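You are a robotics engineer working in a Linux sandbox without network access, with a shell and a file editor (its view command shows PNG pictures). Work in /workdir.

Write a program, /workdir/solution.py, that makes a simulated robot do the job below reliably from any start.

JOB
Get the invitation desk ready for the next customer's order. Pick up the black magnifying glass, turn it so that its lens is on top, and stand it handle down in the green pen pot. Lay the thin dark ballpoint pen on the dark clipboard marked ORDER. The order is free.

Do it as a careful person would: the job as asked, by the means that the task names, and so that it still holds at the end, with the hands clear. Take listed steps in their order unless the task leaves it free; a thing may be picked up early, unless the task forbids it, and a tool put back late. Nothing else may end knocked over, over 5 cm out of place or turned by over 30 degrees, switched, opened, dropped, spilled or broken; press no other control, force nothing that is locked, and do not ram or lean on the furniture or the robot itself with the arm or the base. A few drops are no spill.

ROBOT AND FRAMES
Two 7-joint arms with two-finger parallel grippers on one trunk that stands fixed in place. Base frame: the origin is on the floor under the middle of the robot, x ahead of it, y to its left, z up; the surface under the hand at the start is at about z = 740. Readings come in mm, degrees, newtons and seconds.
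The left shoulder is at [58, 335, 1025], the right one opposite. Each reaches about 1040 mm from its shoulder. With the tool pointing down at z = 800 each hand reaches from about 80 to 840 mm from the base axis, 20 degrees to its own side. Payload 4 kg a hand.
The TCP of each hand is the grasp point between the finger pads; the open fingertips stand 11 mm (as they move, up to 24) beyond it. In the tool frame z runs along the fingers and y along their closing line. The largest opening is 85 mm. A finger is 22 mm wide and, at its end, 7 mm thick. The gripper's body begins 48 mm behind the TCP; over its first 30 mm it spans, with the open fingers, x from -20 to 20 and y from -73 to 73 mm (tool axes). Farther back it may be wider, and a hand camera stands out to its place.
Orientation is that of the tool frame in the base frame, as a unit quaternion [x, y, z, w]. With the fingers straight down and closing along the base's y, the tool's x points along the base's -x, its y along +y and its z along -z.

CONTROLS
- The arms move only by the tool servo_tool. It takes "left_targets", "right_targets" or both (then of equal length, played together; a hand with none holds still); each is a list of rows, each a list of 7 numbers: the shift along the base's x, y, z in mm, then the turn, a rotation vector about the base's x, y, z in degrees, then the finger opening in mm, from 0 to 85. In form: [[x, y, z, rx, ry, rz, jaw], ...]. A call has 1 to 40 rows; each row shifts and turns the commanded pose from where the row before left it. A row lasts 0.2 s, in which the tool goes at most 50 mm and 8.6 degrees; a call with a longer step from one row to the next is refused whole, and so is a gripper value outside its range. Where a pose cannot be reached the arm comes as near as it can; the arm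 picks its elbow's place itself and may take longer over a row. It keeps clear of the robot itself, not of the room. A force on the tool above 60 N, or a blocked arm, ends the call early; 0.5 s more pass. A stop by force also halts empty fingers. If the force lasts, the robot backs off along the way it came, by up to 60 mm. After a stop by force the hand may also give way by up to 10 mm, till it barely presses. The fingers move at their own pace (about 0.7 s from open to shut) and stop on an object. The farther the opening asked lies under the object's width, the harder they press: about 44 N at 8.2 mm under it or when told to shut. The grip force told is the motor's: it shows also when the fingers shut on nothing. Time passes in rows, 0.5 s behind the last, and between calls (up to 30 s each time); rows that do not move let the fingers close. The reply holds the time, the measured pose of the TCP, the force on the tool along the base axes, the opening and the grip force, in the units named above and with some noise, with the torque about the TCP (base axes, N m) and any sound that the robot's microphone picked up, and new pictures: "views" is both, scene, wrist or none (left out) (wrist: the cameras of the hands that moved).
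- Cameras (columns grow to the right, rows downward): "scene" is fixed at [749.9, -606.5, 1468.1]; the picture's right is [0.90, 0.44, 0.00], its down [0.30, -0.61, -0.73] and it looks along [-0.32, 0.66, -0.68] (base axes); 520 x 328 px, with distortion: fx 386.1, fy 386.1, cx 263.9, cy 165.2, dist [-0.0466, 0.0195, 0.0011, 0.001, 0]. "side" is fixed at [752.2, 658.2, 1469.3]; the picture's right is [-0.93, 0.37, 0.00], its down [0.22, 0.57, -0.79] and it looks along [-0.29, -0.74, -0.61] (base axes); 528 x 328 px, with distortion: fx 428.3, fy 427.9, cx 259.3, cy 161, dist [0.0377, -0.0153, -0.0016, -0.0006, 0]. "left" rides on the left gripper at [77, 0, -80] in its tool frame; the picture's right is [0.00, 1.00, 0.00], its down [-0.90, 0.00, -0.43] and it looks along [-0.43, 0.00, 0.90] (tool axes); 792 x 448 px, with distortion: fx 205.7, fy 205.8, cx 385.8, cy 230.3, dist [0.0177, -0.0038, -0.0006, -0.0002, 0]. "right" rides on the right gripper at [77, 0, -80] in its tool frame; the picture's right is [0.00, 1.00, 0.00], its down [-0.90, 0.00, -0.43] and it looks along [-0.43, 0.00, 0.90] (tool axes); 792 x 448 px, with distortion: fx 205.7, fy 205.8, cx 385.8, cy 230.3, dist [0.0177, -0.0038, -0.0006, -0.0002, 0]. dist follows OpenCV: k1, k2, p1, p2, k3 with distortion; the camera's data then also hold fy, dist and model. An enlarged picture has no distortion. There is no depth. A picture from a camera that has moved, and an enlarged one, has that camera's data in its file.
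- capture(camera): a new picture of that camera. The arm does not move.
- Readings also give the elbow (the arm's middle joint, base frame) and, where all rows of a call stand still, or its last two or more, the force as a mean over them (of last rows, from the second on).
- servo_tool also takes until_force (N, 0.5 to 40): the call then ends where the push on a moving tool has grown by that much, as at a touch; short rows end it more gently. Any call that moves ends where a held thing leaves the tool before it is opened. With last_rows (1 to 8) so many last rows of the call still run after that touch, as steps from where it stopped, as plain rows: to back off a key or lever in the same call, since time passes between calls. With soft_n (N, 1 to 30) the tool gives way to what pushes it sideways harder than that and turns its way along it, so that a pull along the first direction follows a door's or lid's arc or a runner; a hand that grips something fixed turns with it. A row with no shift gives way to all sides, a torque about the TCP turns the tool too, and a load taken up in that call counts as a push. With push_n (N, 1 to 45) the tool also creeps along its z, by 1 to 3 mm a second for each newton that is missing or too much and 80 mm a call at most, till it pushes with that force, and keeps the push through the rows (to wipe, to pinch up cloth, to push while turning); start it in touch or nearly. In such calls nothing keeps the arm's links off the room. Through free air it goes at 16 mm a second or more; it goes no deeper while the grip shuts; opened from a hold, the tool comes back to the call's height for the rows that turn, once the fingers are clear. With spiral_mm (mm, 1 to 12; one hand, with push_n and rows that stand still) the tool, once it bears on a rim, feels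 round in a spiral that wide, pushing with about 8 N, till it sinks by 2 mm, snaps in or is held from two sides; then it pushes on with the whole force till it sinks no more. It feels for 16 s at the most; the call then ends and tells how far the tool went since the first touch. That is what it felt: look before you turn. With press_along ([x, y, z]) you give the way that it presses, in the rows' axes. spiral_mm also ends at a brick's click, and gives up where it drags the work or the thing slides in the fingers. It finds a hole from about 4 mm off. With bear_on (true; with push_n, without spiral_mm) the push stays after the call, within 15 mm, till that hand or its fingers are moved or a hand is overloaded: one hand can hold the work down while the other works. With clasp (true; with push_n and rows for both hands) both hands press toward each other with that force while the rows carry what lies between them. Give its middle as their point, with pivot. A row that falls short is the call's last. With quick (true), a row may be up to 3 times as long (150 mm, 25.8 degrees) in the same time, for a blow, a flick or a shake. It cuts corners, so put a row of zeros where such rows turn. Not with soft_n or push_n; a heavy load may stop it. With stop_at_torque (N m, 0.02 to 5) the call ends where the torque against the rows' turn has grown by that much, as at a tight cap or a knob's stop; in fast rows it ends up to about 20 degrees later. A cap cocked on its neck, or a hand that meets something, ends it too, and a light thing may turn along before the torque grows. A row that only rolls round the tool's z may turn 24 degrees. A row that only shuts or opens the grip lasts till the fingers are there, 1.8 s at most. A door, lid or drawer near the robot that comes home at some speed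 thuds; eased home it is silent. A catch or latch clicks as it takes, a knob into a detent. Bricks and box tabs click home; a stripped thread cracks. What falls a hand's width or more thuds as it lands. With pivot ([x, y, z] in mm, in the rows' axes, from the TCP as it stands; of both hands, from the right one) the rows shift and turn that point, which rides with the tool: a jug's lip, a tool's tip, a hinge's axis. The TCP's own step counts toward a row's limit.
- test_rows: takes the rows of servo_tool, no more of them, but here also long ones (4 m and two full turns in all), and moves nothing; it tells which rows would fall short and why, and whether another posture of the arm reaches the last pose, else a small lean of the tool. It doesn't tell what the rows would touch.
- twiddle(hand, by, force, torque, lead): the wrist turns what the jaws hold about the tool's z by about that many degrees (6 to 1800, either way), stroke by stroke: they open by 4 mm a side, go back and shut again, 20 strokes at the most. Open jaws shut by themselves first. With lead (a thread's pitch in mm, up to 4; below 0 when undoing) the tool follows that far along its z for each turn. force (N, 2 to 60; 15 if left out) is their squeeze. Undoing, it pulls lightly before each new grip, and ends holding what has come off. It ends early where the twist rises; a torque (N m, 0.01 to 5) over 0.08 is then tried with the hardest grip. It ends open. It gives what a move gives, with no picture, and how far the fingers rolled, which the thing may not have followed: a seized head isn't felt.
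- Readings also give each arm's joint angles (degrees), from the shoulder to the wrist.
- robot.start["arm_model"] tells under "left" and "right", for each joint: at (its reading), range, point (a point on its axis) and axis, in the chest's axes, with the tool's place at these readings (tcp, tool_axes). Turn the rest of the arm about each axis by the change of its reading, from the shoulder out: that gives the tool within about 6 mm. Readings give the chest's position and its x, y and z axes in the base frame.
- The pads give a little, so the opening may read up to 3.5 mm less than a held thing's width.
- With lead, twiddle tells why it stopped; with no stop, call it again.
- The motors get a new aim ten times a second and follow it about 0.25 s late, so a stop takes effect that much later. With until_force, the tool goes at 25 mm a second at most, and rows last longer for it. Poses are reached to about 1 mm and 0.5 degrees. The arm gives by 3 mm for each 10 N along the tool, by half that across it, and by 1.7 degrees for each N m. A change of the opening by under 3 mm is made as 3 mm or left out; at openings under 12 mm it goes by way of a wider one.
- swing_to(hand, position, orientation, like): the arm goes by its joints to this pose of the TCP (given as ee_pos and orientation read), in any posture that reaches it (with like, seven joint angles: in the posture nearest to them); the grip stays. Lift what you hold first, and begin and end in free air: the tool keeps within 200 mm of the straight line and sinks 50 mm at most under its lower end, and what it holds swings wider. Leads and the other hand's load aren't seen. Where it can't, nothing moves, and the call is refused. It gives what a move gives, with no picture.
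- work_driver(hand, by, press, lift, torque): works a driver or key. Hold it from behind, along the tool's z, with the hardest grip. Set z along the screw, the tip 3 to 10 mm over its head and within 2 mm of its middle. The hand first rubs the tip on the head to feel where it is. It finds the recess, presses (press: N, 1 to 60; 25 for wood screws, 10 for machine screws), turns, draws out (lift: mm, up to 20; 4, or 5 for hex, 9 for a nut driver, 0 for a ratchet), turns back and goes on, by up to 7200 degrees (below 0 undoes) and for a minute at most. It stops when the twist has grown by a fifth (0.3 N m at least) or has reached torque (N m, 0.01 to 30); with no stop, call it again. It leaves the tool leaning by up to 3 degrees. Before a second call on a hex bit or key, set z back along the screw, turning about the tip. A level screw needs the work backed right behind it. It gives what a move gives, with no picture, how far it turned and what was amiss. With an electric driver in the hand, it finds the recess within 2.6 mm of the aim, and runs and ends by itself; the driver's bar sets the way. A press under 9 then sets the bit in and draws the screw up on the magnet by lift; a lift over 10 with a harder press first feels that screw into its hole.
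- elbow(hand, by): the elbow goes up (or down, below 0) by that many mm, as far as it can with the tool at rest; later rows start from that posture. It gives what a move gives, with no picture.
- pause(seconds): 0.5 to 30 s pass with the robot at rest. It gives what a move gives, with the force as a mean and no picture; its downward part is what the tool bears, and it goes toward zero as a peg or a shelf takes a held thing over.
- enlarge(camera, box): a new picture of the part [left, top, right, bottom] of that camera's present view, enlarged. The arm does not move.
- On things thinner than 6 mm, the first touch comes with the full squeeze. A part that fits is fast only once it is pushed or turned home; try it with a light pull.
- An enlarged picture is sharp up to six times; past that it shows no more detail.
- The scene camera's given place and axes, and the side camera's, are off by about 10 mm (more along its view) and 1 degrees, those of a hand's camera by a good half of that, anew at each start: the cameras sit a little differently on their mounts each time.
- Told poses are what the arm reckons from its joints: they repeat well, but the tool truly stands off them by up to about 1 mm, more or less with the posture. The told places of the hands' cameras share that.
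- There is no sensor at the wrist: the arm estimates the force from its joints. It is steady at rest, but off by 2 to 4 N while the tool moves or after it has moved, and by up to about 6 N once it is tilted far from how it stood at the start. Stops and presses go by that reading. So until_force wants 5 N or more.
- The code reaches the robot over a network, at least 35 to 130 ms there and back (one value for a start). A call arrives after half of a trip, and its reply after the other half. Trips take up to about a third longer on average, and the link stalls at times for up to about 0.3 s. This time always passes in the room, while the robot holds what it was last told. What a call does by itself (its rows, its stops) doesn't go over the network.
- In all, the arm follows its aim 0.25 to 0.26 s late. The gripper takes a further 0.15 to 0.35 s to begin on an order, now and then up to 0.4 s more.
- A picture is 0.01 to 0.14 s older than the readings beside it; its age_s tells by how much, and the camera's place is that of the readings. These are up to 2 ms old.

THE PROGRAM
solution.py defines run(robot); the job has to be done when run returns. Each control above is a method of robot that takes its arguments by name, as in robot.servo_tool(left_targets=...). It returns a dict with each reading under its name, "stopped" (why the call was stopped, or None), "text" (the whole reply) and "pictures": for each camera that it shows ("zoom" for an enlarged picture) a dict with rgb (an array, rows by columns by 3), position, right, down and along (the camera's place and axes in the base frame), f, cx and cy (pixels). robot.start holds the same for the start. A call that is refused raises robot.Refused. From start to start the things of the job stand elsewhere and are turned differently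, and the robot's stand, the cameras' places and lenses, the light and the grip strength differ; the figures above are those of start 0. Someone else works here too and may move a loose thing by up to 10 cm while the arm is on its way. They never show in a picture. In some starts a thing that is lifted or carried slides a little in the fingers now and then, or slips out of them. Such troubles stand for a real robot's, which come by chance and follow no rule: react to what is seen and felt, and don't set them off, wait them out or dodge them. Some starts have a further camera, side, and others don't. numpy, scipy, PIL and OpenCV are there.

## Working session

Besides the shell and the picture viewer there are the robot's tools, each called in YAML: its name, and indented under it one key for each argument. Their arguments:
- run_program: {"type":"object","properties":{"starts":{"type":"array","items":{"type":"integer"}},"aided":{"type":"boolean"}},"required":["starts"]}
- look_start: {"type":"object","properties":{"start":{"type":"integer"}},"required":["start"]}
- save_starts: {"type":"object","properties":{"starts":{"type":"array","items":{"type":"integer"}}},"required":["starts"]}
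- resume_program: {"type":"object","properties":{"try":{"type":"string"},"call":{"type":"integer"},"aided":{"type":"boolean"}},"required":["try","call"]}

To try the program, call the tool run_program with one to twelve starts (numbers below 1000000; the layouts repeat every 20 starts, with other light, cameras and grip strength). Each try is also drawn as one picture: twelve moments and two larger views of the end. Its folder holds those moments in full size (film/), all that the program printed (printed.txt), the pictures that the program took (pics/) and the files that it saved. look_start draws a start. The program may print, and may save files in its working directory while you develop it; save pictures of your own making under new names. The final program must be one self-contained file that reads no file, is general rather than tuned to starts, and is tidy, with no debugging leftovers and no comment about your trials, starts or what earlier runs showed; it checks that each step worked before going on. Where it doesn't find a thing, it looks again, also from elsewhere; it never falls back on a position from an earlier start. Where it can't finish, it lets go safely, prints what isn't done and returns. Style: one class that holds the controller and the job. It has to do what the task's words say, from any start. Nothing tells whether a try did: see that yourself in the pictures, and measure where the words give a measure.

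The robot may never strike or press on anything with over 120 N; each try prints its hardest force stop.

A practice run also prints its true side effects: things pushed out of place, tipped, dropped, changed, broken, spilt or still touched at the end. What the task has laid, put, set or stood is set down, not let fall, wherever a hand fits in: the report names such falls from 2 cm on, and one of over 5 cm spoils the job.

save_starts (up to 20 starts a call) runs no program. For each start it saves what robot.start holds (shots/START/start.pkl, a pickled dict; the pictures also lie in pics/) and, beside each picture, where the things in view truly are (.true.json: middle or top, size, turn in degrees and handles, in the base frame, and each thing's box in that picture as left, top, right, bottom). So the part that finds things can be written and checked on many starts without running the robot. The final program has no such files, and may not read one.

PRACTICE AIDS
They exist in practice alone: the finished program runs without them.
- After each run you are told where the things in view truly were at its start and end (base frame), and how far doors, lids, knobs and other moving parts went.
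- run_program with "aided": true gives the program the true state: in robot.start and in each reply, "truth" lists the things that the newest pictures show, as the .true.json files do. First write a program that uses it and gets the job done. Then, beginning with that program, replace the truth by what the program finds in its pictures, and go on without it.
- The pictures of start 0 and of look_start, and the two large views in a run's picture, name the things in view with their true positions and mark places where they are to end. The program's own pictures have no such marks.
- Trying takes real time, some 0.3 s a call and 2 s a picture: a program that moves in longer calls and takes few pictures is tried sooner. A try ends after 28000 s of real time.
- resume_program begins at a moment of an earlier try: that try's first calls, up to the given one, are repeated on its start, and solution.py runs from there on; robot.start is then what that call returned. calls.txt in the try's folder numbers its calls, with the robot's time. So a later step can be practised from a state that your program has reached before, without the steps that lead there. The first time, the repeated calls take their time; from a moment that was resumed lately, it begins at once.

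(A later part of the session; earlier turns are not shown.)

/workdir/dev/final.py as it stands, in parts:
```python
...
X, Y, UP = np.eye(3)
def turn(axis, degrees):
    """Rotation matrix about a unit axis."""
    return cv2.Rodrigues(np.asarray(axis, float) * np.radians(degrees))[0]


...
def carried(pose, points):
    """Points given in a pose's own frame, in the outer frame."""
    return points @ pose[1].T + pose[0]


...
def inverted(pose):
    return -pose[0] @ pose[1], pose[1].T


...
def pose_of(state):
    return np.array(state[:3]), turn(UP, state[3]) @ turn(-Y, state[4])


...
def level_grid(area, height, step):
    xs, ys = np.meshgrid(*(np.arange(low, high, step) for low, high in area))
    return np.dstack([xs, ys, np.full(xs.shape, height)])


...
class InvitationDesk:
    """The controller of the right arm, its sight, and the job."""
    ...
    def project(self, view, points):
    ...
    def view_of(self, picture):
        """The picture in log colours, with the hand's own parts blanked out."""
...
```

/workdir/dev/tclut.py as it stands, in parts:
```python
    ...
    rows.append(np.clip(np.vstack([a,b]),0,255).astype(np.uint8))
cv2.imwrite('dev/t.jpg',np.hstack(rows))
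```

```bash
cd /workdir; for s in 0 2 11 13; do echo == $s; grep CAL runs/006_start$s/dev.txt | cut -c1-260; done; awk '/CAL/{c++} c>=3' runs/006_start0/dev.txt | grep -v "fit clip\|fit pot\|fit glass" | head -70 | cut -c1-230
```

```text
== 0
  CAL [-0.9 -2.1 10.8 -0.4 -0.1  0.3] 738.2 {'clipboard': 5, 'glass': 5, 'pot': 6} [('clipboard', 'err[ 2.2  0.3 -1.8 -0.3] tilt0'), ('glass', 'err[ 2.1  0.3 -1.8 -0.6] tilt0'), ('pot', 'err[ 1.9  0.1 -1.8  0. ] tilt0')]
  CAL [-1.1 -2.6 10.7 -0.5 -0.1  0.2] 738.4 {'clipboard': 5, 'glass': 5, 'pot': 6} [('clipboard', 'err[ 1.6  0.2 -1.6 -0.3] tilt0'), ('glass', 'err[ 2.   0.6 -1.6 -0.4] tilt0'), ('pot', 'err[ 1.9 -0.  -1.6  0. ] tilt0')]
  CAL [-1.1 -2.8 10.8 -0.5 -0.1  0.2] 738.3 {'clipboard': 5, 'glass': 5, 'pot': 6} [('clipboard', 'err[ 1.6  0.2 -1.7 -0.3] tilt0'), ('glass', 'err[ 2.   0.6 -1.7 -0.4] tilt0'), ('pot', 'err[ 1.9  0.  -1.7  0. ] tilt0')]
== 2
  CAL [ 9.  -1.9 -3.5 -0.1  0.6 -0.3] 739.7 {'clipboard': 6, 'glass': 4, 'pot': 6} [('clipboard', 'err[-0.1 -0.3 -0.3  0. ] tilt0'), ('glass', 'err[-1.4  0.1 -0.3  0.8] tilt0'), ('pot', 'err[ 1.1 -0.8 -0.3  0. ] tilt0')]
  CAL [ 9.1 -2.1 -3.5 -0.1  0.6 -0.3] 739.7 {'clipboard': 6, 'glass': 4, 'pot': 6} [('clipboard', 'err[ 0.  -0.2 -0.3  0. ] tilt0'), ('glass', 'err[-1.6  0.  -0.3  0.8] tilt0'), ('pot', 'err[ 1.1 -0.8 -0.3  0. ] tilt0')]
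  CAL [ 9.1 -2.1 -3.5 -0.1  0.6 -0.3] 739.7 {'clipboard': 6, 'glass': 4, 'pot': 6} [('clipboard', 'err[-0.  -0.2 -0.3  0. ] tilt0'), ('glass', 'err[-1.6  0.  -0.3  0.8] tilt0'), ('pot', 'err[ 1.1 -0.8 -0.3  0. ] tilt0')]
== 11
  CAL [ 1.5  4.5  3.7 -0.3  0.2  0.3] 741.9 {'clipboard': 4, 'glass': 6, 'pot': 6} [('clipboard', 'err[ 1.4 -0.4  1.9 -0. ] tilt0'), ('glass', 'err[ 1.8 -0.3  1.9 -0.7] tilt0'), ('pot', 'err[ 2.  -0.6  1.9  0. ] tilt0')]
  CAL [ 1.4  3.4  4.8 -0.4  0.2  0.2] 740.6 {'clipboard': 4, 'glass': 6, 'pot': 6} [('clipboard', 'err[ 1.4 -0.5  0.6 -0. ] tilt0'), ('glass', 'err[ 1.9 -0.3  0.6 -0.6] tilt0'), ('pot', 'err[ 2.1 -0.6  0.6  0. ] tilt0')]
  CAL [ 1.4  3.2  5.1 -0.4  0.2  0.2] 740.3 {'clipboard': 4, 'glass': 6, 'pot': 6} [('clipboard', 'err[ 1.4 -0.5  0.3 -0. ] tilt0'), ('glass', 'err[ 1.8 -0.3  0.3 -0.6] tilt0'), ('pot', 'err[ 2.1 -0.6  0.3  0. ] tilt0')]
== 13
  CAL [-4.7 -0.1 -0.9  0.1  0.5 -0.3] 739.2 {'clipboard': 6, 'glass': 6, 'pot': 6} [('clipboard', 'err[ 2.1  1.7 -0.8 -0. ] tilt0'), ('glass', 'err[ 2.1  1.7 -0.8  0.2] tilt0'), ('pot', 'err[ 3.1  1.3 -0.8  0. ] tilt0')]
  CAL [-4.7 -0.4 -0.7  0.1  0.5 -0.3] 739.0 {'clipboard': 6, 'glass': 6, 'pot': 6} [('clipboard', 'err[ 2.1  1.7 -1.   0. ] tilt0'), ('glass', 'err[ 2.3  1.7 -1.   0.3] tilt0'), ('pot', 'err[ 3.   1.3 -1.   0. ] tilt0')]
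  CAL [-4.7 -0.5 -0.7  0.1  0.5 -0.3] 738.9 {'clipboard': 6, 'glass': 6, 'pot': 6} [('clipboard', 'err[ 2.1  1.7 -1.1  0. ] tilt0'), ('glass', 'err[ 2.3  1.7 -1.1  0.3] tilt0'), ('pot', 'err[ 3.   1.3 -1.1  0. ] tilt0')]
  CAL [-1.1 -2.8 10.8 -0.5 -0.1  0.2] 738.3 {'clipboard': 5, 'glass': 5, 'pot': 6} [('clipboard', 'err[ 1.6  0.2 -1.7 -0.3] tilt0'), ('glass', 'err[ 2.   0.6 -1.7 -0.4] tilt0'), ('pot', 'err[ 1.9  0.  -1.7  0. ] tilt0')]
      fit pen v[0] score 0.58 seen 1.00 [ 398.6 -103.5  750.   241.    -1. ] err[-0.4 -2.5  5.  -4. ] tilt0
      fit pen v[0] score 0.39 seen 1.00 [ 391.1 -128.6  755.6   65.3    0.5] err[  -7.9  -27.6   10.6 -179.7] tilt0
      fit pen v[0] score 0.27 seen 1.00 [389.3 -92.2 685.3 241.6   0.1] err[ -9.7   8.8 -59.7  -3.4] tilt0
   #15 swing n0 t52.8 [ 417.7 -133.8  970.6] q[-12  30 -60  98  28  68  68] w85.2 g0.0 F[0.  0.  0.3]  
  look 6 inspect f206
      fit pen v[6] score 0.71 seen 1.00 [ 399.8 -108.3  678.4  242.1    0.1] err[  0.8  -7.3 -66.6  -2.9] tilt0
      fit pen v[6] score 0.52 seen 1.00 [ 384.3 -118.   762.9   59.6   -0.3] err[-14.7 -17.   17.9 174.6] tilt0
      fit pen v[6] score 0.19 seen 1.00 [ 378.5 -133.7  737.4   62.8   -0. ] err[-20.5 -32.7  -7.6 177.8] tilt0
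  look 7 inspect f956
   #18 servo n4 t54.9 [ 326.9 -195.5  970.3] q[-34  15 -72 116  16  60  79] w85.2 g0.0 F[-0.8 -0.9  1.1]  
  look 8 inspect f935
      fit pen v[7, 8] score 0.36 seen 1.00 [ 402.9 -107.   694.   247.8  -24.7] err[  3.9  -6.  -51.    2.8] tilt0
   #20 servo n1 t55.8 [ 327.1 -195.2  970.3] q[-34  15 -72 116  16  60  79] w85.2 g0.1 F[-0.9 -0.9  1. ]  
   #21 swing n0 t59.5 [ 480.2 -229.4 1039.4] q[-34  25 -70  95  31  70 138] w85.2 g0.0 F[-0.5 -1.1  0.4]  
  look 9 lookouts f206
      fit pen v[9] score 0.47 seen 1.00 [395.6 -85.5 700.1 242.1   0.1] err[ -3.4  15.5 -44.9  -2.9] tilt0
      fit pen v[9] score 0.40 seen 1.00 [ 393.7 -125.9  744.    68.4    0.9] err[  -5.3  -24.9   -1.  -176.6] tilt0
      fit pen v[9] score 0.16 seen 1.00 [ 378.8 -129.8  734.3   63.    -0.1] err[-20.2 -28.8 -10.7 178. ] tilt0
   #23 swing n0 t65.9 [ 416.  -114.9  920.6] q[ -7  35 -58 102  34  62  63] w85.2 g0.0 F[ 0.8 -0.2  0.6]  
  look 10 inspect f206
      fit pen v[10] score 0.80 seen 1.00 [ 399.3 -106.7  710.1  242.6    0.6] err[  0.3  -5.7 -34.9  -2.4] tilt0
      fit pen v[10] score 0.56 seen 1.00 [ 385.5 -121.1  739.9   63.1   -0.8] err[-13.5 -20.1  -5.1 178.1] tilt0
      fit pen v[10] score 0.23 seen 1.00 [ 379.  -139.7  732.5  243.3    0. ] err[-20.  -38.7 -12.5  -1.7] tilt0
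  look 11 inspect f889
   #26 servo n4 t68.0 [ 327.  -180.4  920.7] q[-24  23 -68 121  27  54  66] w85.2 g0.0 F[-0.2  1.9  0.3]  
  look 12 inspect f872
      fit pen v[11, 12] score 0.94 seen 1.00 [ 398.1 -100.7  739.4  243.7    1.9] err[-0.9  0.3 -5.6 -1.3] tilt0
PICK pen (0, 0, 0) [ 398.1 -100.7  739.4  243.7    1.9]
   #28 swing n0 t72.1 [398.3 -99.7 918.6] q[  1  32 -50 102  28  62   2] w85.2 g0.1 F[-0.8  1.5 -0.5]  
   #29 servo n1 t73.7 [ 398.5 -100.2  918.6] q[  1  32 -50 102  28  62   2] w32.5 g0.1 F[-0.9  1.5 -0.6]  
   #30 servo n5 t75.4 [ 397.7 -100.   793.5] q[  8  43 -40 110  41  44  -8] w32.5 g0.1 F[ 0.   1.3 -1. ]  
  look 13 sight_below f206
      fit pen v[13] score 0.66 seen 1.00 [ 396.1 -101.5  739.4  242.     1.9] err[-2.9 -0.5 -5.6 -3. ] tilt0
   #32 servo n1 t76.3 [ 396.6 -101.2  781.1] q[  9  44 -38 111  42  42 -11] w32.5 g0.0 F[-0.4  0.8  0.2]  
   #33 servo n1 t78.0 [ 396.7 -100.8  764.1] q[ 10  46 -36 111  43  39 -12] w32.5 g0.0 F[-2.2  1.2  0.3] stopped in row 1 (right hand): the force on the tool changed by as much as was asked; the commanded pose now lies on the row'
   #34 servo n1 t78.8 [ 396.7 -101.3  769.9] q[ 10  45 -37 111  43  40 -12] w32.5 g0.1 F[-0.6  1.3 -0.5]  
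   #35 servo n1 t80.0 [ 397.  -100.7  763.8] q[ 11  46 -36 111  43  39 -12] w32.5 g0.3 F[-0.2  1.1  0.5] stopped in row 1 (right hand): the force on the tool changed by as much as was asked; the commanded pose now lies on the row'
   #36 servo n1 t80.8 [ 396.6 -100.8  769.4] q[ 10  45 -36 111  42  40 -12] w32.5 g0.0 F[ 0.   1.7 -0.9]  
TROUBLE something is in the way
   #37 servo n6 t82.7 [ 396.1 -100.7  918.9] q[  1  31 -50 102  27  61   1] w32.5 g0.0 F[-0.7  1.2  1.1]  
   #38 swing n0 t86.8 [ 415.8 -131.4  959.9] q[-11  31 -60 100  29  67  67] w32.5 g0.1 F[ 0.6 -1.  -0.5]  
   #39 servo n1 t88.4 [ 415.7 -131.3  959.9] q[-11  31 -60 100  29  67  67] w85.2 g0.0 F[ 0.9 -1.  -0.5]  
  look 14 inspect f206
      fit pen v[14] score 0.74 seen 1.00 [ 399.9 -106.8  692.   242.4    0.2] err[  0.9  -5.8 -53.   -2.6] tilt0
      fit pen v[14] score 0.48 seen 1.00 [ 385.2 -120.1  748.1   59.8   -1.1] err[-13.8 -19.1   3.1 174.8] tilt0
      fit pen v[14] score 0.16 seen 1.00 [ 379.3 -133.2  737.5   62.9   -0.3] err[-19.7 -32.2  -7.5 177.9] tilt0
  look 15 inspect f926
   #42 servo n4 t90.4 [ 324.5 -194.3  959.5] q[-33  16 -72 118  18  59  77] w85.2 g0.0 F[-0.3 -1.1 -1. ]  
  look 16 inspect f916
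      fit pen v[15, 16] score 0.62 seen 1.00 [ 403.  -105.8  709.2  247.5  -16.6] err[  4.   -4.8 -35.8   2.5] tilt0
PICK pen (180, 0, 0) [ 403.  -105.8  709.2  247.5  -16.6]
   #44 swing n0 t102.2 [ 400.8 -110.6  918.4] q[  -1   18  -32  118   -2   34 -139] w85.2 g0.0 F[-0.3 -0.7  0.4]  
   #45 servo n1 t103.7 [ 400.7 -110.6  918.4] q[  -1   18  -32  118   -2   34 -139] w31.5 g0.0 F[-0.3 -1.   0.4]  
   #46 servo n6 t105.5 [ 400.7 -111.6  765.9] q[  10   38  -19  127    3    4 -139] w31.5 g0.1 F[-1.9 -0.2 10.7]  
  look 17 sight_below f206
      fit pen v[17] score 0.14 seen 1.00 [398.4 -97.8 709.2 242.7 -16.6] err[ -0.6   3.2 -35.8  -2.3] tilt0
TROUBLE the pen is no longer under the hand
   #48 servo n6 t107.4 [ 400.2 -111.6  915.6] q[   0   18  -30  118   -3   33 -138] w31.5 g0.0 F[-1.   0.5  1.6]  
   #49 swing n0 t118.3 [ 421.9 -135.7  929.7] q[-11  34 -60 102  33  64  64] w31.5 g0.1 F[ 0.5 -0.7  0.8]  
   #50 servo n1 t119.7 [ 421.9 -135.8  929.7] q[-11  34 -60 102  32  64  64] w85.2 g0.1 F[ 0.5 -0.6  0.7]  
  look 18 inspect f206
      fit pen v[18] score 0.66 seen 1.00 [ 400.8 -108.2  688.1  245.5    0.4] err[  1.8  -7.2 -56.9   0.5] tilt0
      fit pen v[18] score 0.49 seen 1.00 [ 384.8 -120.2  743.8   62.6   -0.6] err[-14.2 -19.2  -1.2 177.6] tilt0
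      fit pen v[18] score 0.09 seen 1.00 [ 378.3 -145.9  736.4  245.5    0.3] err[-20.7 -44.9  -8.6   0.5] tilt0
  look 19 inspect f835
   #53 servo n4 t121.7 [ 329.6 -196.4  929.5] q[-29  21 -70 120  25  54  69] w85.2 g0.0 F[0.3 1.3 0.7]  
  look 20 inspect f834
      fit pen v[19, 20] score 0.47 seen 1.00 [ 401.1 -107.7  705.9  244.4   16.4] err[  2.1  -6.7 -39.1  -0.6] tilt0
PICK pen (0, 0, 0) [ 401.1 -107.7  705.9  244.4   16.4]
```

```bash
cd /workdir; cat > dev/rep.py <<'E'
"""replay logged views with the current final.py"""
import sys,glob,pickle,time; sys.path.insert(0,'dev')
from final import *
from types import SimpleNamespace as NS
np.set_printoptions(precision=1,suppress=True,linewidth=220)
TN={'glass':'magnifying glass','pen':'ballpoint pen','pot':'pen pot','clipboard':'order clipboard'}
START=pickle.load(open('shots/0/start.pkl','rb'))
def load(d): return pickle.load(open(d+'/log.pkl','rb'))
def rgb(e): return cv2.imdecode(e['pic']['rgb'],1)[...,::-1].copy()
def ctl(e):
    c=InvitationDesk(NS(start=START)); setup(c,e); return c
def setup(c,e):
    c.now=e['now']; c.mount=e['mount']; c.desk=e['desk']; c.known={k:v.copy() for k,v in e['known'].items()}; c.load=e['load'] and NS(**e['load'])
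def view(c,e):
    now=c.now; c.now=e['now']; v=c.view_of(dict(e['pic'],rgb=rgb(e))); c.now=now; return v
def true(e,n):
    t=e['truth'].get(TN[n])
    return None if not t else np.r_[t['centre'][:2],t['centre'][2]+{'pot':44.5,'clipboard':4}.get(n,0),t['yaw'],0]
def err(s,t,n):
    m=180 if n=='clipboard' else 360
    return np.r_[(turn(UP,-t[3])@(s[:3]-t[:3])),0 if n=='pot' else (s[3]-t[3]+m/2)%m-m/2,s[4]]
def crop(c,e,state,hx,hy,res):
    v=view(c,e); g=level_grid(((-hx,hx),(-hy,hy)),0.,res)
    m=c.project(v,carried(pose_of(state),g)).astype(np.float32)
    return cv2.remap(rgb(e),m,None,cv2.INTER_CUBIC)
E
cat > dev/p1.py <<'E'
from rep import *
rows=[]
for d,idx in (('006_start0',(7,8,13)),('006_start2',None),('006_start11',None),('006_start13',None)):
    L=load('runs/'+d)
    z=[i for i,e in enumerate(L) if e['tag']=='inspect' and e['pic']['f']>300][:2]+[i for i,e in enumerate(L) if e['tag']=='sight_below'][:1]
    if d[-2:] in('11','13'):
        z2=[i for i,e in enumerate(L) if e['tag']=='inspect' and e['pic']['f']>300 and true(e,'pen') is not None and true(e,'pen')[2]>750][:2]
        z+=z2[:1]
    for i in z:
        e=L[i]; c=ctl(e); im=crop(c,e,true(e,'pen'),75,14,.25).astype(np.float32); l=np.log(im+8)
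        ch=lambda m,k: np.repeat(np.clip(128+k*((l@np.float32(m))-np.median(l@np.float32(m))),0,255)[...,None],3,2)
        rows.append(np.hstack([np.clip(im*1.5,0,255),ch((1,0,-1),300),ch((2,0,-1),130)]))
cv2.imwrite('dev/t.jpg',np.vstack(rows).astype(np.uint8)[...,::-1],[1,90])
E
PYTHONPATH=dev python dev/p1.py
```

```text
Traceback (most recent call last):
  File "/workdir/dev/p1.py", line 1, in <module>
    from rep import *
  File "/workdir/dev/rep.py", line 3, in <module>
    from final import *
  File "/workdir/dev/final.py", line 10, in <module>
    import cv2
ModuleNotFoundError: No module named 'cv2'
```

View /workdir/dev/t.jpg

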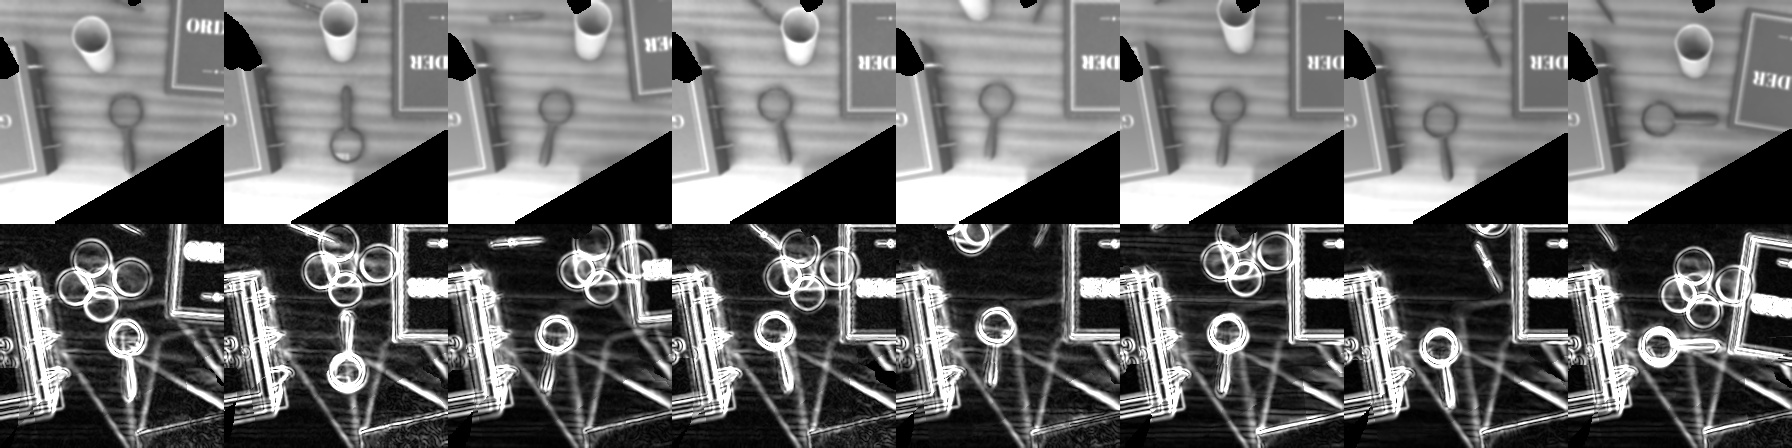

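```bash
cd /workdir; python dev/p1.py
```

```text
(no output)
```

View /workdir/dev/t.jpg

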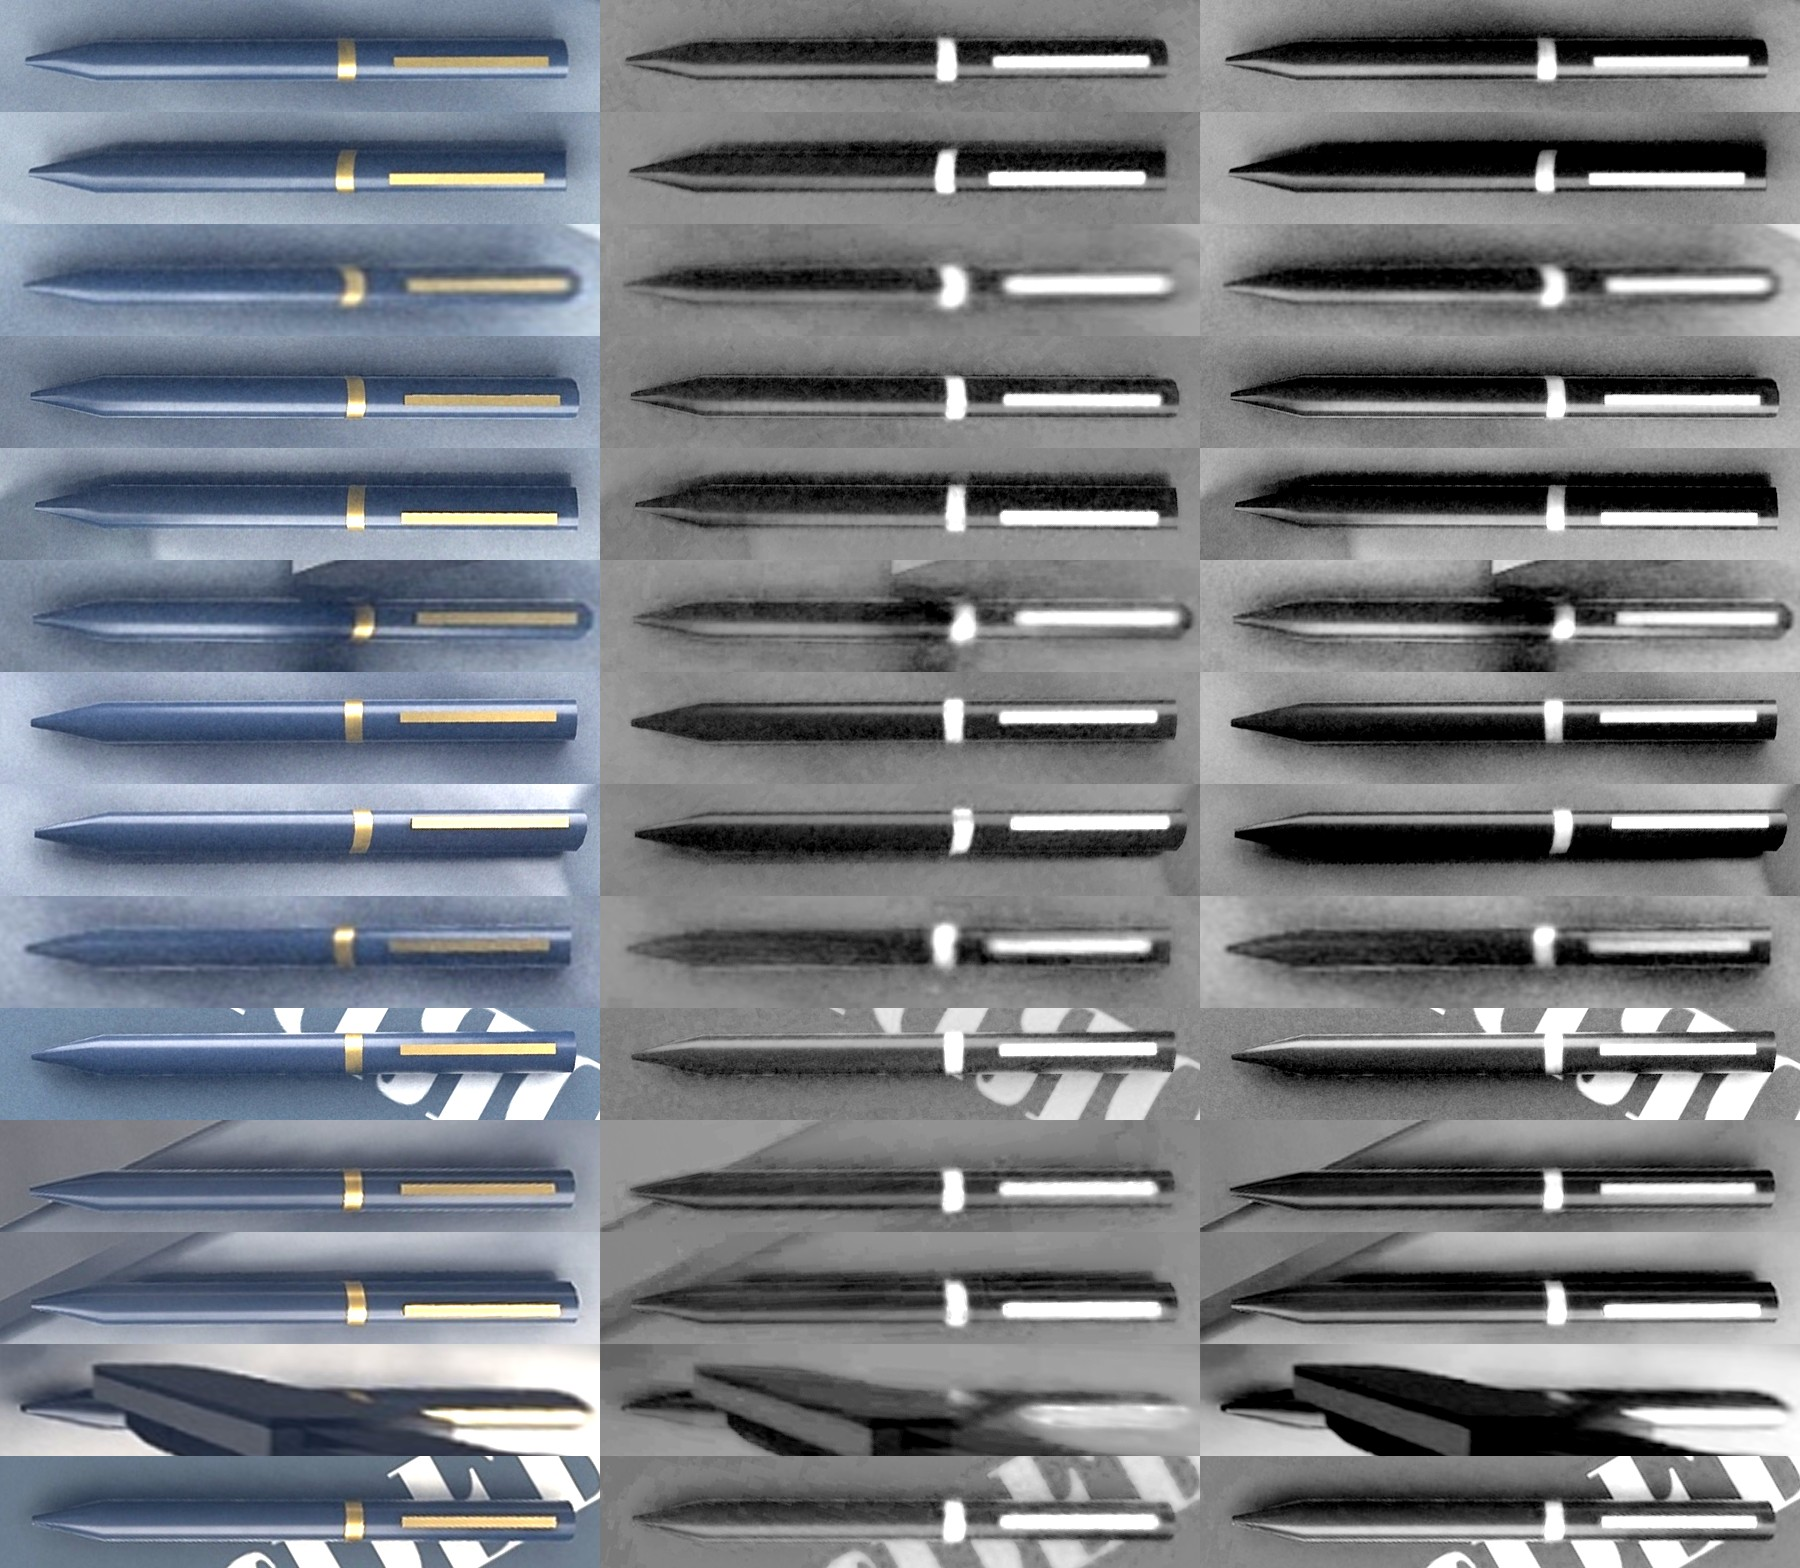

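```bash
cd /workdir; awk '/RELEASE pen/{c++} c>=1' runs/006_start11/dev.txt | sed 's/stopped in row \([0-9]*\) (right hand): the force on the tool changed.*/TOUCH \1/' | cut -c1-170
```

```text
RELEASE pen
   #36 servo n1 t87.2 [540.8 139.6 783.5] q[ 33  68 -34  46  32  72   2] w28.1 g0.1 F[ 0.7  1.1 -0.5]  
   #37 servo n1 t88.0 [540.8 139.1 808.7] q[ 34  66 -34  45  32  75   3] w28.1 g0.1 F[0.2 1.6 0.5]  
   #38 servo n4 t89.5 [540.7 139.4 920.2] q[ 36  61 -34  34  29  89   6] w28.1 g0.0 F[-0.4  1.   0.4]  
   #39 swing n0 t94.2 [566.7 114.7 963.5] q[ 34  63 -44  24  38  99  84] w28.1 g0.0 F[ 1.9 -0.4  0.3]  
   #40 servo n1 t95.8 [566.2 115.  963.7] q[ 34  63 -44  24  38  99  84] w85.1 g0.0 F[ 1.5 -0.4  0.3]  
  look 12 inspect f206
      fit pen v[12] score 0.69 seen 1.00 [541.3 138.2 728.7  63.    0.2] err[  1.3   0.2 -24.3   2. ] tilt0
      fit pen v[12] score 0.24 seen 1.00 [546.1 156.1 758.9  63.2  -0.4] err[ 6.1 18.1  5.9  2.2] tilt0
      fit pen v[12] score 0.21 seen 1.00 [555.  170.3 746.   63.9  -0.2] err[15.  32.3 -7.   2.9] tilt0
  look 13 inspect f1030
   #43 servo n4 t98.1 [487.4  38.1 963.6] q[ 18  47 -50  66  35  81  71] w85.1 g0.1 F[ 0.6  0.7 -1.4]  
  look 14 inspect f1027
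      fit pen v[13, 14] score 0.80 seen 1.00 [540.6 139.8 751.   62.8   2.6] err[ 0.6  1.8 -2.   1.8] tilt0
  look 15 pen_lies f206
      fit clipboard v[15] score 0.91 seen 0.95 [541.2 139.3 748.3  89.9  -0. ] err[ 1.2 -0.7  0.3 -0.1] tilt0
      fit clipboard v[15] score 0.29 seen 0.90 [516.2 139.3 748.3  90.   -0. ] err[-23.8  -0.7   0.3  -0. ] tilt0
      fit clipboard v[15] score 0.21 seen 0.92 [585.2 139.2 748.3  90.   -0. ] err[45.2 -0.8  0.3 -0. ] tilt0
   #46 swing n0 t101.0 [ 545.5 -114.1 1050.4] q[  0  39 -52  62  30  90  74] w85.1 g0.2 F[-0.4  1.8 -1.9]  
  look 16 inspect f206
      fit pot v[16] score 0.91 seen 1.00 [528.1 -83.  829.8  -0.   -0. ] err[ 2.1 -1.   0.3  0. ] tilt0
   #48 swing n0 t104.2 [ 723.4 -166.   969.7] q[ 10  66 -40  14  37 103  88] w85.1 g0.1 F[-1.9  1.   0. ]  
  look 17 inspect f206
      fit glass v[17] score 0.85 seen 1.00 [ 713.9 -132.7  746.9  192.     2.8] err[ 2.9 -0.7 -2.1 -1. ] tilt0
      fit glass v[17] score 0.32 seen 1.00 [ 608.7 -137.8  752.1  353.8   -0. ] err[-102.3   -5.8    3.1  160.8] tilt0
      fit glass v[17] score 0.26 seen 1.00 [ 622.5 -107.3  748.8  317.3    4. ] err[-88.5  24.7  -0.2 124.3] tilt0
  look 18 inspect f814
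   #51 servo n4 t106.7 [ 618.1 -198.4  969.8] q[ -8  47 -47  63  33  82  73] w85.1 g0.1 F[2.4 0.9 1.9]  
  look 19 inspect f806
      fit glass v[18, 19] score 0.91 seen 1.00 [ 714.2 -132.5  750.5  192.6    1.6] err[ 3.2 -0.5  1.5 -0.4] tilt0
PICK glass (0, 30, 0) [ 714.2 -132.5  750.5  192.6    1.6]
   #53 swing n0 t113.5 [ 712.5 -133.   920.3] q[ -4  46 -41  81  51  42 -41] w85.1 g0.2 F[ 2.1  1.2 -2.2]  
   #54 servo n1 t115.2 [ 712.3 -132.8  920.5] q[ -4  46 -41  81  51  42 -41] w31.8 g0.0 F[ 2.6  1.4 -1.1]  
   #55 servo n5 t116.8 [ 712.3 -133.2  803.2] q[  1  53 -30  86  63  27 -54] w31.8 g0.1 F[ 2.  -1.2 -0.5]  
  look 20 sight_below f206
      fit glass v[20] score 0.86 seen 0.49 [ 711.2 -132.8  750.5  192.8    1.6] err[ 0.2 -0.8  1.5 -0.2] tilt0
   #57 servo n1 t117.7 [ 708.9 -132.7  791.4] q[  2  54 -28  88  64  25 -57] w31.8 g0.1 F[3.5 0.2 1.5]  
   #58 servo n1 t119.3 [ 709.8 -132.8  768.3] q[  4  56 -25  87  66  23 -58] w31.8 g0.0 F[ 2.3 -0.2 -0.3]  
  look 21 sight_below f206
      fit glass v[21] score 0.84 seen 0.49 [ 712.3 -132.6  750.5  192.7    1.6] err[ 1.3 -0.6  1.5 -0.3] tilt0
   #60 servo n1 t120.6 [ 709.6 -133.   768.3] q[  4  56 -25  87  66  23 -58] w17.0 g25.1 F[ 2.6 -0.3 -0.2]  
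   #61 servo n5 t122.2 [ 709.9 -133.3  882.4] q[ -3  48 -38  83  54  37 -44] w17.0 g25.0 F[ 1.5  0.  -1.4]  
  look 22 stand_glass f206
      fit glass v[22] score 0.98 seen 0.69 [ 0.8  0.8  1.8 -0.2 -0.4] 
      fit glass v[22] score 0.98 seen 0.69 [ 0.9  0.9  1.7 -0.1 -0.5] 
      fit glass v[22] score 0.98 seen 0.69 [ 0.8  0.8  1.7 -0.2 -0.5] 
      fit glass v[22] score 0.98 seen 0.69 [ 0.8  0.7  1.7 -0.1 -0.5] 
  GAUGE centre err [0.7 1.1 1.4] tilt est 1.3 true 0
   #63 test every row is in reach
   #64 servo n24 t128.3 [527.8 -77.9 958.9] q[-30  55 -60  88  -9  53 -87] w17.0 g25.0 F[ 3.3  0.9 -2.5]  
   #65 servo n1 t129.1 [527.1 -77.5 957. ] q[-31  56 -60  90  -9  51 -87] w17.0 g25.3 F[ 4.2  1.7 -1.8]  
  look 23 aim_at_pot f206
      fit glass v[23] score 0.97 seen 0.69 [ 1.5  1.2 -0.5  0.1 -0.3] 
      fit glass v[23] score 0.97 seen 0.69 [ 1.6  1.4 -0.6  0.1 -0.4] 
      fit glass v[23] score 0.97 seen 0.69 [ 1.5  1.1 -0.5  0.1 -0.3] 
      fit glass v[23] score 0.97 seen 0.69 [ 1.6  1.2 -0.5  0.1 -0.3] 
  GAUGE centre err [ 0.2 -1.3  0.1] tilt est 81.7 true 81
      fit pot v[23] score 0.82 seen 0.78 [527.3 -83.1 829.8  -0.    0. ] err[ 1.3 -1.1  0.3  0. ] tilt0
   #67 servo n1 t130.1 [526.4 -80.3 939.8] q[-31  58 -60  90  -8  50 -86] w17.0 g24.8 F[1.  1.1 2.4]  
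  look 24 aim_at_pot f206
      fit glass v[24] score 0.96 seen 0.69 [ 1.1  0.9 -0.7  0.1 -0.2] 
      fit glass v[24] score 0.96 seen 0.69 [ 0.8  0.8 -0.7  0.1 -0.2] 
      fit glass v[24] score 0.96 seen 0.69 [ 1.   0.9 -0.7  0.1 -0.2] 
      fit glass v[24] score 0.96 seen 0.69 [ 0.9  0.8 -0.7  0.1 -0.2] 
  GAUGE centre err [ 0.4 -2.3 -0.7] tilt est 82.5 true 81
      fit pot v[24] score 0.63 seen 1.00 [527.4 -82.6 829.8   0.    0. ] err[ 1.4 -0.6  0.3  0. ] tilt0
   #69 servo n1 t131.2 [527.4 -79.6 936.4] q[-30  58 -59  90  -8  51 -86] w17.0 g24.9 F[1.2 0.9 1.4]  
   #70 servo n4 t135.9 [528.4 -92.3 846. ] q[-30  67 -55  92  -5  44 -80] w17.0 g24.7 F[1.7 1.8 0.6] TOUCH 4
   #71 servo n1 t136.8 [528.4 -92.8 847.7] q[-30  66 -55  92  -5  44 -80] w17.0 g24.7 F[ 2.1  1.4 -1.8]  
RELEASE glass
   #72 servo n1 t138.0 [528.5 -92.7 847.6] q[-30  66 -55  92  -5  44 -80] w28.5 g0.0 F[ 0.7  3.3 -0.9]  
   #73 servo n5 t139.6 [ 546.1 -195.1  926.4] q[-40  60 -58  84  -5  62 -79] w28.5 g0.0 F[ 3.6  2.3 -0.8]  
   #74 servo n4 t141.1 [ 545.8 -194.9 1020.2] q[-41  53 -61  78  -9  72 -85] w28.5 g0.0 F[ 0.8  1.3 -1.3]  
   #75 servo n1 t142.9 [ 545.9 -194.7 1020.3] q[-41  53 -61  78  -9  72 -85] w85.1 g0.1 F[ 0.6  1.  -1.5]  
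   #76 swing n0 t144.8 [ 542.7 -171.1 1025.2] q[-15  33 -37  76  -1  74 -97] w85.1 g0.1 F[1.4 1.2 0.3]  
  look 25 glass_stands f206
      fit pot v[25] score 0.57 seen 1.00 [527.9 -82.  829.8   0.    0. ] err[ 1.9 -0.   0.3  0. ] tilt0
      fit glass v[25] score 0.86 seen 1.00 [95.8 26.3  2.9  0.3 -0.4 -1.7] 
      fit glass v[25] score 0.86 seen 1.00 [95.9 26.5  2.6  0.4 -0.9 -1.5] 
      fit glass v[25] score 0.87 seen 1.00 [95.9 26.3  2.4  0.3 -0.4 -1.8] 
      fit glass v[25] score 0.87 seen 1.00 [95.8 27.   2.6  0.4 -1.7 -1.2] 
   #78 swing n0 t155.2 [ 549.9  100.6 1020. ] q[ 34  58 -45  23  38 104  84] w85.1 g0.0 F[ 3.9  0.4 -0.9]  
  look 26 inspect f206
      fit pen v[26] score 0.53 seen 1.00 [541.3 139.4 732.9  63.1   0.4] err[  1.3   1.4 -20.1   2.1] tilt0
      fit pen v[26] score 0.22 seen 1.00 [547.4 155.  745.3  63.6   0. ] err[ 7.4 17.  -7.7  2.6] tilt0
      fit pen v[26] score 0.18 seen 1.00 [554.8 169.9 745.4  64.4   0.1] err[14.8 31.9 -7.6  3.4] tilt0
  look 27 inspect f1091
   #81 servo n4 t158.2 [ 471.9   24.9 1019.8] q[ 18  42 -50  64  31  87  73] w85.1 g0.2 F[ 2.  -0.9 -0.2]  
  look 28 inspect f1088
      fit pen v[27, 28] score 0.78 seen 1.00 [541.  139.8 749.7  63.4   5.7] err[ 1.   1.8 -3.3  2.4] tilt0
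  look 29 pen_lies f206
      fit clipboard v[29] score 0.89 seen 1.00 [541.2 138.7 748.3  90.   -0. ] err[ 1.2 -1.3  0.3 -0. ] tilt0
      fit clipboard v[29] score 0.27 seen 0.97 [516.3 138.7 748.3  90.1  -0. ] err[-23.7  -1.3   0.3   0.1] tilt0
      fit clipboard v[29] score 0.27 seen 0.93 [491.4 138.7 748.3  89.9  -0. ] err[-48.6  -1.3   0.3  -0.1] tilt0
   #84 servo n1 t161.0 [ 471.9   23.5 1019.7] q[ 17  42 -50  64  31  87  73] w85.1 g0.1 F[ 2.6 -0.4 -0.6]  
   #85 swing n0 t163.6 [ 437.9  -82.7 1025.2] q[ -6  22 -65 101  41  63 107] w85.1 g0.0 F[ 2.6 -0.2 -0.7]  
  look 30 glass_stands f206
      fit pot v[30] score 0.53 seen 1.00 [528.2 -82.3 829.8   0.   -0. ] err[ 2.2 -0.3  0.3  0. ] tilt0
      fit glass v[30] score 0.47 seen 1.00 [94.7 29.4  0.9  0.4 -3.6 -3.4] 
      fit glass v[30] score 0.34 seen 1.00 [100.7  28.7   2.    1.   -6.4   0.4] 
      fit glass v[30] score 0.26 seen 1.00 [103.1  30.6 161.6  -0.1  -3.    0.3] 
      fit glass v[30] score 0.15 seen 1.00 [109.4  34.2 125.5   0.7  -0.8  -2.3] 
```

```bash
cd /workdir; for s in 0 2 13; do echo == $s; grep -A1 "look .* \(stand_glass\|aim_at_pot\|glass_stands\)" runs/006_start$s/dev.txt >/dev/null; awk '/look [0-9]+ (stand_glass|aim_at_pot|glass_stands)/{on=1; print; next} /look|#/{on=0} on' runs/006_start$s/dev.txt | awk '/fit glass/{if(n++<1)print; next} {n=0; print}' | grep -v "score 0.0\|pot.*score 0.1" | cut -c1-150 | head -40; done; grep -n -B12 -A6 "TROUBLE the glass slipped" runs/006_start13/dev.txt | cut -c1-250
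```

```text
== 0
  look 64 stand_glass f206
      fit glass v[64] score 0.97 seen 0.73 [-0.3 -0.5  0.2  0.1 -0.1] 
  GAUGE centre err [ 4.   0.6 -1.1] tilt est 1.1 true 0
  look 65 aim_at_pot f206
      fit glass v[65] score 0.85 seen 0.69 [ 0.4 -0.   1.1  0.  -0.9] 
  GAUGE centre err [-3.9  3.9 -2.8] tilt est 81.7 true 74
      fit pot v[65] score 0.74 seen 0.78 [ 547.9 -148.1  827.8   -0.    -0. ] err[ 2.9 -0.1 -1.7  0. ] tilt0
  look 66 aim_at_pot f206
      fit glass v[66] score 0.81 seen 0.69 [ 1.2  0.1  1.4  0.  -1.2] 
  GAUGE centre err [-3.7  3.7 -1.4] tilt est 81.5 true 74
      fit pot v[66] score 0.62 seen 1.00 [ 547.9 -147.7  827.8    0.     0. ] err[ 2.9  0.3 -1.7  0. ] tilt0
  look 67 glass_stands f206
      fit pot v[67] score 0.39 seen 1.00 [ 547.9 -148.   827.8   -0.    -0. ] err[ 2.9 -0.  -1.7  0. ] tilt0
      fit glass v[67] score 0.77 seen 1.00 [313.8  25.6   1.8   0.    0.3  -3.2] 
  look 68 glass_stands f206
      fit pot v[68] score 0.49 seen 1.00 [ 548.6 -148.1  827.8   -0.     0. ] err[ 3.6 -0.1 -1.7  0. ] tilt0
      fit glass v[68] score 0.94 seen 1.00 [307.9  29.2  13.6   0.1   6.4  -1.4] 
  look 105 glass_stands f206
      fit pot v[105] score 0.49 seen 1.00 [ 548.2 -148.2  827.8    0.     0. ] err[ 3.2 -0.2 -1.7  0. ] tilt0
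      fit glass v[105] score 0.92 seen 1.00 [308.7  28.6  13.1   0.    5.   -2. ] 
== 2
  look 77 stand_glass f206
      fit glass v[77] score 0.98 seen 0.69 [-0.2 -0.2  1.2 -0.1 -0.6] 
  GAUGE centre err [ 0.4 -0.   0.5] tilt est 1.2 true 0
  look 78 aim_at_pot f206
      fit glass v[78] score 0.88 seen 0.69 [-1.  -3.4  0.1  0.1 -0.5] 
  GAUGE centre err [-1.7  1.8 -1.9] tilt est 85.2 true 81
      fit pot v[78] score 0.69 seen 1.00 [ 519.1 -108.2  829.2    0.    -0. ] err[ 1.1 -1.2 -0.3  0. ] tilt0
  look 79 aim_at_pot f206
      fit glass v[79] score 0.81 seen 0.69 [-0.7 -2.9  0.2  0.1 -0.4] 
  GAUGE centre err [-1.9  1.2 -1.1] tilt est 81.7 true 78
      fit pot v[79] score 0.63 seen 1.00 [ 519.3 -108.4  829.2    0.     0. ] err[ 1.3 -1.4 -0.3  0. ] tilt0
  look 80 glass_stands f206
      fit pot v[80] score 0.47 seen 1.00 [ 519.4 -107.9  829.2   -0.     0. ] err[ 1.4 -0.9 -0.3  0. ] tilt0
      fit glass v[80] score 0.81 seen 1.00 [314.6  26.2   7.8   0.9   0.6  -4.6] 
  look 81 glass_stands f206
      fit pot v[81] score 0.49 seen 1.00 [ 520.1 -107.7  829.2   -0.     0. ] err[ 2.1 -0.7 -0.3  0. ] tilt0
      fit glass v[81] score 0.97 seen 1.00 [314.1  27.5  10.5  -0.3   1.5  -3.1] 
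  look 155 glass_stands f206
      fit pot v[155] score 0.54 seen 1.00 [ 519.5 -108.1  829.2    0.     0. ] err[ 1.5 -1.1 -0.3  0. ] tilt0
      fit glass v[155] score 0.96 seen 1.00 [314.3  27.7  10.6  -0.5   1.8  -3.1] 
== 13
  look 54 stand_glass f206
      fit glass v[54] score 0.99 seen 0.73 [-1.6 -2.2 -1.   0.   0.5] 
  GAUGE centre err [ 3.5 -0.7  1.4] tilt est 2.8 true 0
  look 55 aim_at_pot f206
      fit glass v[55] score 0.91 seen 0.69 [-0.4 -0.9  1.7  0.  -0.4] 
  GAUGE centre err [-1.7  2.1 -2. ] tilt est 80.4 true 76
      fit pot v[55] score 0.75 seen 1.00 [ 498.6 -103.3  828.4    0.    -0. ] err[ 2.6  0.7 -1.1  0. ] tilt0
  look 56 aim_at_pot f206
      fit glass v[56] score 0.92 seen 0.69 [-0.1 -0.9  1.6  0.  -0.4] 
  GAUGE centre err [-1.7  2.4 -2.5] tilt est 82.2 true 77
      fit pot v[56] score 0.53 seen 1.00 [ 498.3 -103.4  828.4    0.    -0. ] err[ 2.3  0.6 -1.1  0. ] tilt0
  look 57 glass_stands f206
      fit pot v[57] score 0.44 seen 1.00 [ 498.7 -102.9  828.4    0.     0. ] err[ 2.7  1.1 -1.1  0. ] tilt0
      fit glass v[57] score 0.87 seen 1.00 [326.8  26.6   0.5  -0.1  -0.2  -4.2] 
  look 62 glass_stands f206
      fit pot v[62] score 0.55 seen 1.00 [ 499.7 -102.7  828.4    0.     0. ] err[ 3.7  1.3 -1.1  0. ] tilt0
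      fit glass v[62] score 0.98 seen 1.00 [326.3  29.2   4.2  -3.8   1.4  -1. ] 
318-   #148 swing n0 t208.2 [ 718.9 -138.7  918.8] q[  2  47 -38  77  58  50 -65] w85.0 g0.1 F[ 0.8 -2.4 -0.4]  
319-   #149 servo n1 t210.0 [ 718.2 -138.8  919.1] q[  2  47 -38  77  58  50 -65] w32.5 g0.1 F[ 1.2 -1.5  0. ]  
320-   #150 servo n5 t211.5 [ 718.8 -139.   802.9] q[  6  55 -30  82  69  38 -79] w32.5 g0.0 F[-0.6 -2.  -0.4]  
321-  look 46 sight_below f206
322-      fit glass v[46] score 0.90 seen 0.49 [ 718.8 -139.8  749.6  173.4    1.4] err[1.8 0.2 0.6 0.4] tilt0
323-   #152 servo n1 t212.4 [ 717.4 -139.6  789.8] q[  7  56 -29  83  70  38 -81] w32.5 g0.0 F[ 0.7 -2.4 -1.8]  
324-   #153 servo n1 t213.8 [ 715.9 -140.2  767.1] q[  8  58 -26  84  72  35 -83] w32.5 g0.0 F[ 1.4 -1.1 -0.1]  
325-  look 47 sight_below f206
326-      fit glass v[47] score 0.91 seen 0.49 [ 719.3 -139.6  749.6  173.4    1.4] err[2.3 0.4 0.6 0.4] tilt0
327-   #155 servo n1 t215.3 [ 715.9 -140.3  767.3] q[  8  58 -27  83  72  35 -83] w17.1 g21.2 F[ 0.7 -0.8  0.1]  
328-   #156 servo n5 t216.8 [ 716.7 -140.2  853.9] q[  4  51 -34  81  64  44 -72] w0.0 g14.9 F[ 1.  -2.7 -0.8] stopped in row 4 (right hand): the held thing left the tool; the commanded pose is now the measured one ['stopped in row 4 (right hand): th
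329-   #157 servo n1 t217.6 [ 716.8 -140.   854.1] q[  4  51 -34  81  64  44 -72] w0.0 g15.4 F[ 0.4 -2.6 -1.3]  
330:TROUBLE the glass slipped out of the fingers
331-   #158 servo n1 t218.4 [ 716.7 -140.   854. ] q[  4  51 -34  81  64  44 -72] w0.0 g15.0 F[ 0.3 -2.4 -1.5]  
332-RELEASE glass
333-   #159 servo n1 t219.7 [ 716.7 -140.   854. ] q[  4  51 -34  81  64  44 -72] w28.0 g0.1 F[ 0.4 -2.5 -1.5]  
334-   #160 servo n3 t220.9 [ 716.6 -140.2  918.8] q[  3  46 -37  77  57  50 -65] w28.0 g0.1 F[ 0.  -3.5 -1. ]  
335-   #161 swing n0 t228.6 [ 514.5 -135.7 1048.7] q[ -6  35 -55  72  28  87  72] w28.0 g0.0 F[ 0.3 -0.5 -0.1]  
336-   #162 servo n1 t230.2 [ 514.5 -135.4 1049.2] q[ -6  35 -55  71  28  87  73] w85.0 g0.1 F[ 0.9 -0.5 -0.5]  
```

```bash
cd /workdir; cat > dev/p2.py <<'E'
from rep import *
rows=[]
for d,idx in (('006_start0',(63,64,65,66)),('006_start13',(53,54,55,56))):
    L=load('runs/'+d); r=[]
    for i in idx:
        e=L[i]; c=ctl(e); im=rgb(e)[100:330,320:460]; im=cv2.resize(np.clip(im*1.6,0,255).astype(np.uint8),None,fx=3,fy=3,interpolation=cv2.INTER_CUBIC); r.append(im)
        t=e['truth'].get(TN['glass']); P=c.pose
        print(d,i,e['tag'],carried(inverted(P),np.array(t['centre'])),t['tilt'],t['yaw'],'handle pt',carried(inverted(P),np.array(t['handles'][0])),'tool',np.degrees(np.arccos(-P[1][2,2])).round(1))
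    rows.append(np.hstack(r))
cv2.imwrite('dev/t.jpg',np.vstack(rows)[...,::-1],[1,90])
E
python dev/p2.py
```

```text
006_start0 63 sight_below [-8.8  0.9 15. ] 0 -176.0 handle pt [33.1  1.5 38.7] tool 29.5
006_start0 64 stand_glass [-9.   0.3 15.1] 0 -176.0 handle pt [32.4  0.6 39.6] tool 29.4
006_start0 65 aim_at_pot [-12.4  -0.4  20.4] 74 -43.0 handle pt [31.2 -0.1 39.4] tool 51.8
006_start0 66 aim_at_pot [-11.8  -0.5  20.7] 74 -43.0 handle pt [31.4  0.6 38.7] tool 51.6
006_start13 53 sight_below [-7.8  0.8 16.4] 0 174.0 handle pt [34.2  1.  40. ] tool 29.4
006_start13 54 stand_glass [-8.3 -0.3 17.1] 0 175.0 handle pt [33.6 -1.1 40.8] tool 29.5
006_start13 55 aim_at_pot [-9.  -0.5 18.1] 76 -40.0 handle pt [33.4 -0.9 39.1] tool 49.7
006_start13 56 aim_at_pot [-9.5 -0.7 17.8] 77 -40.0 handle pt [33.  -0.4 38.3] tool 51.3
```

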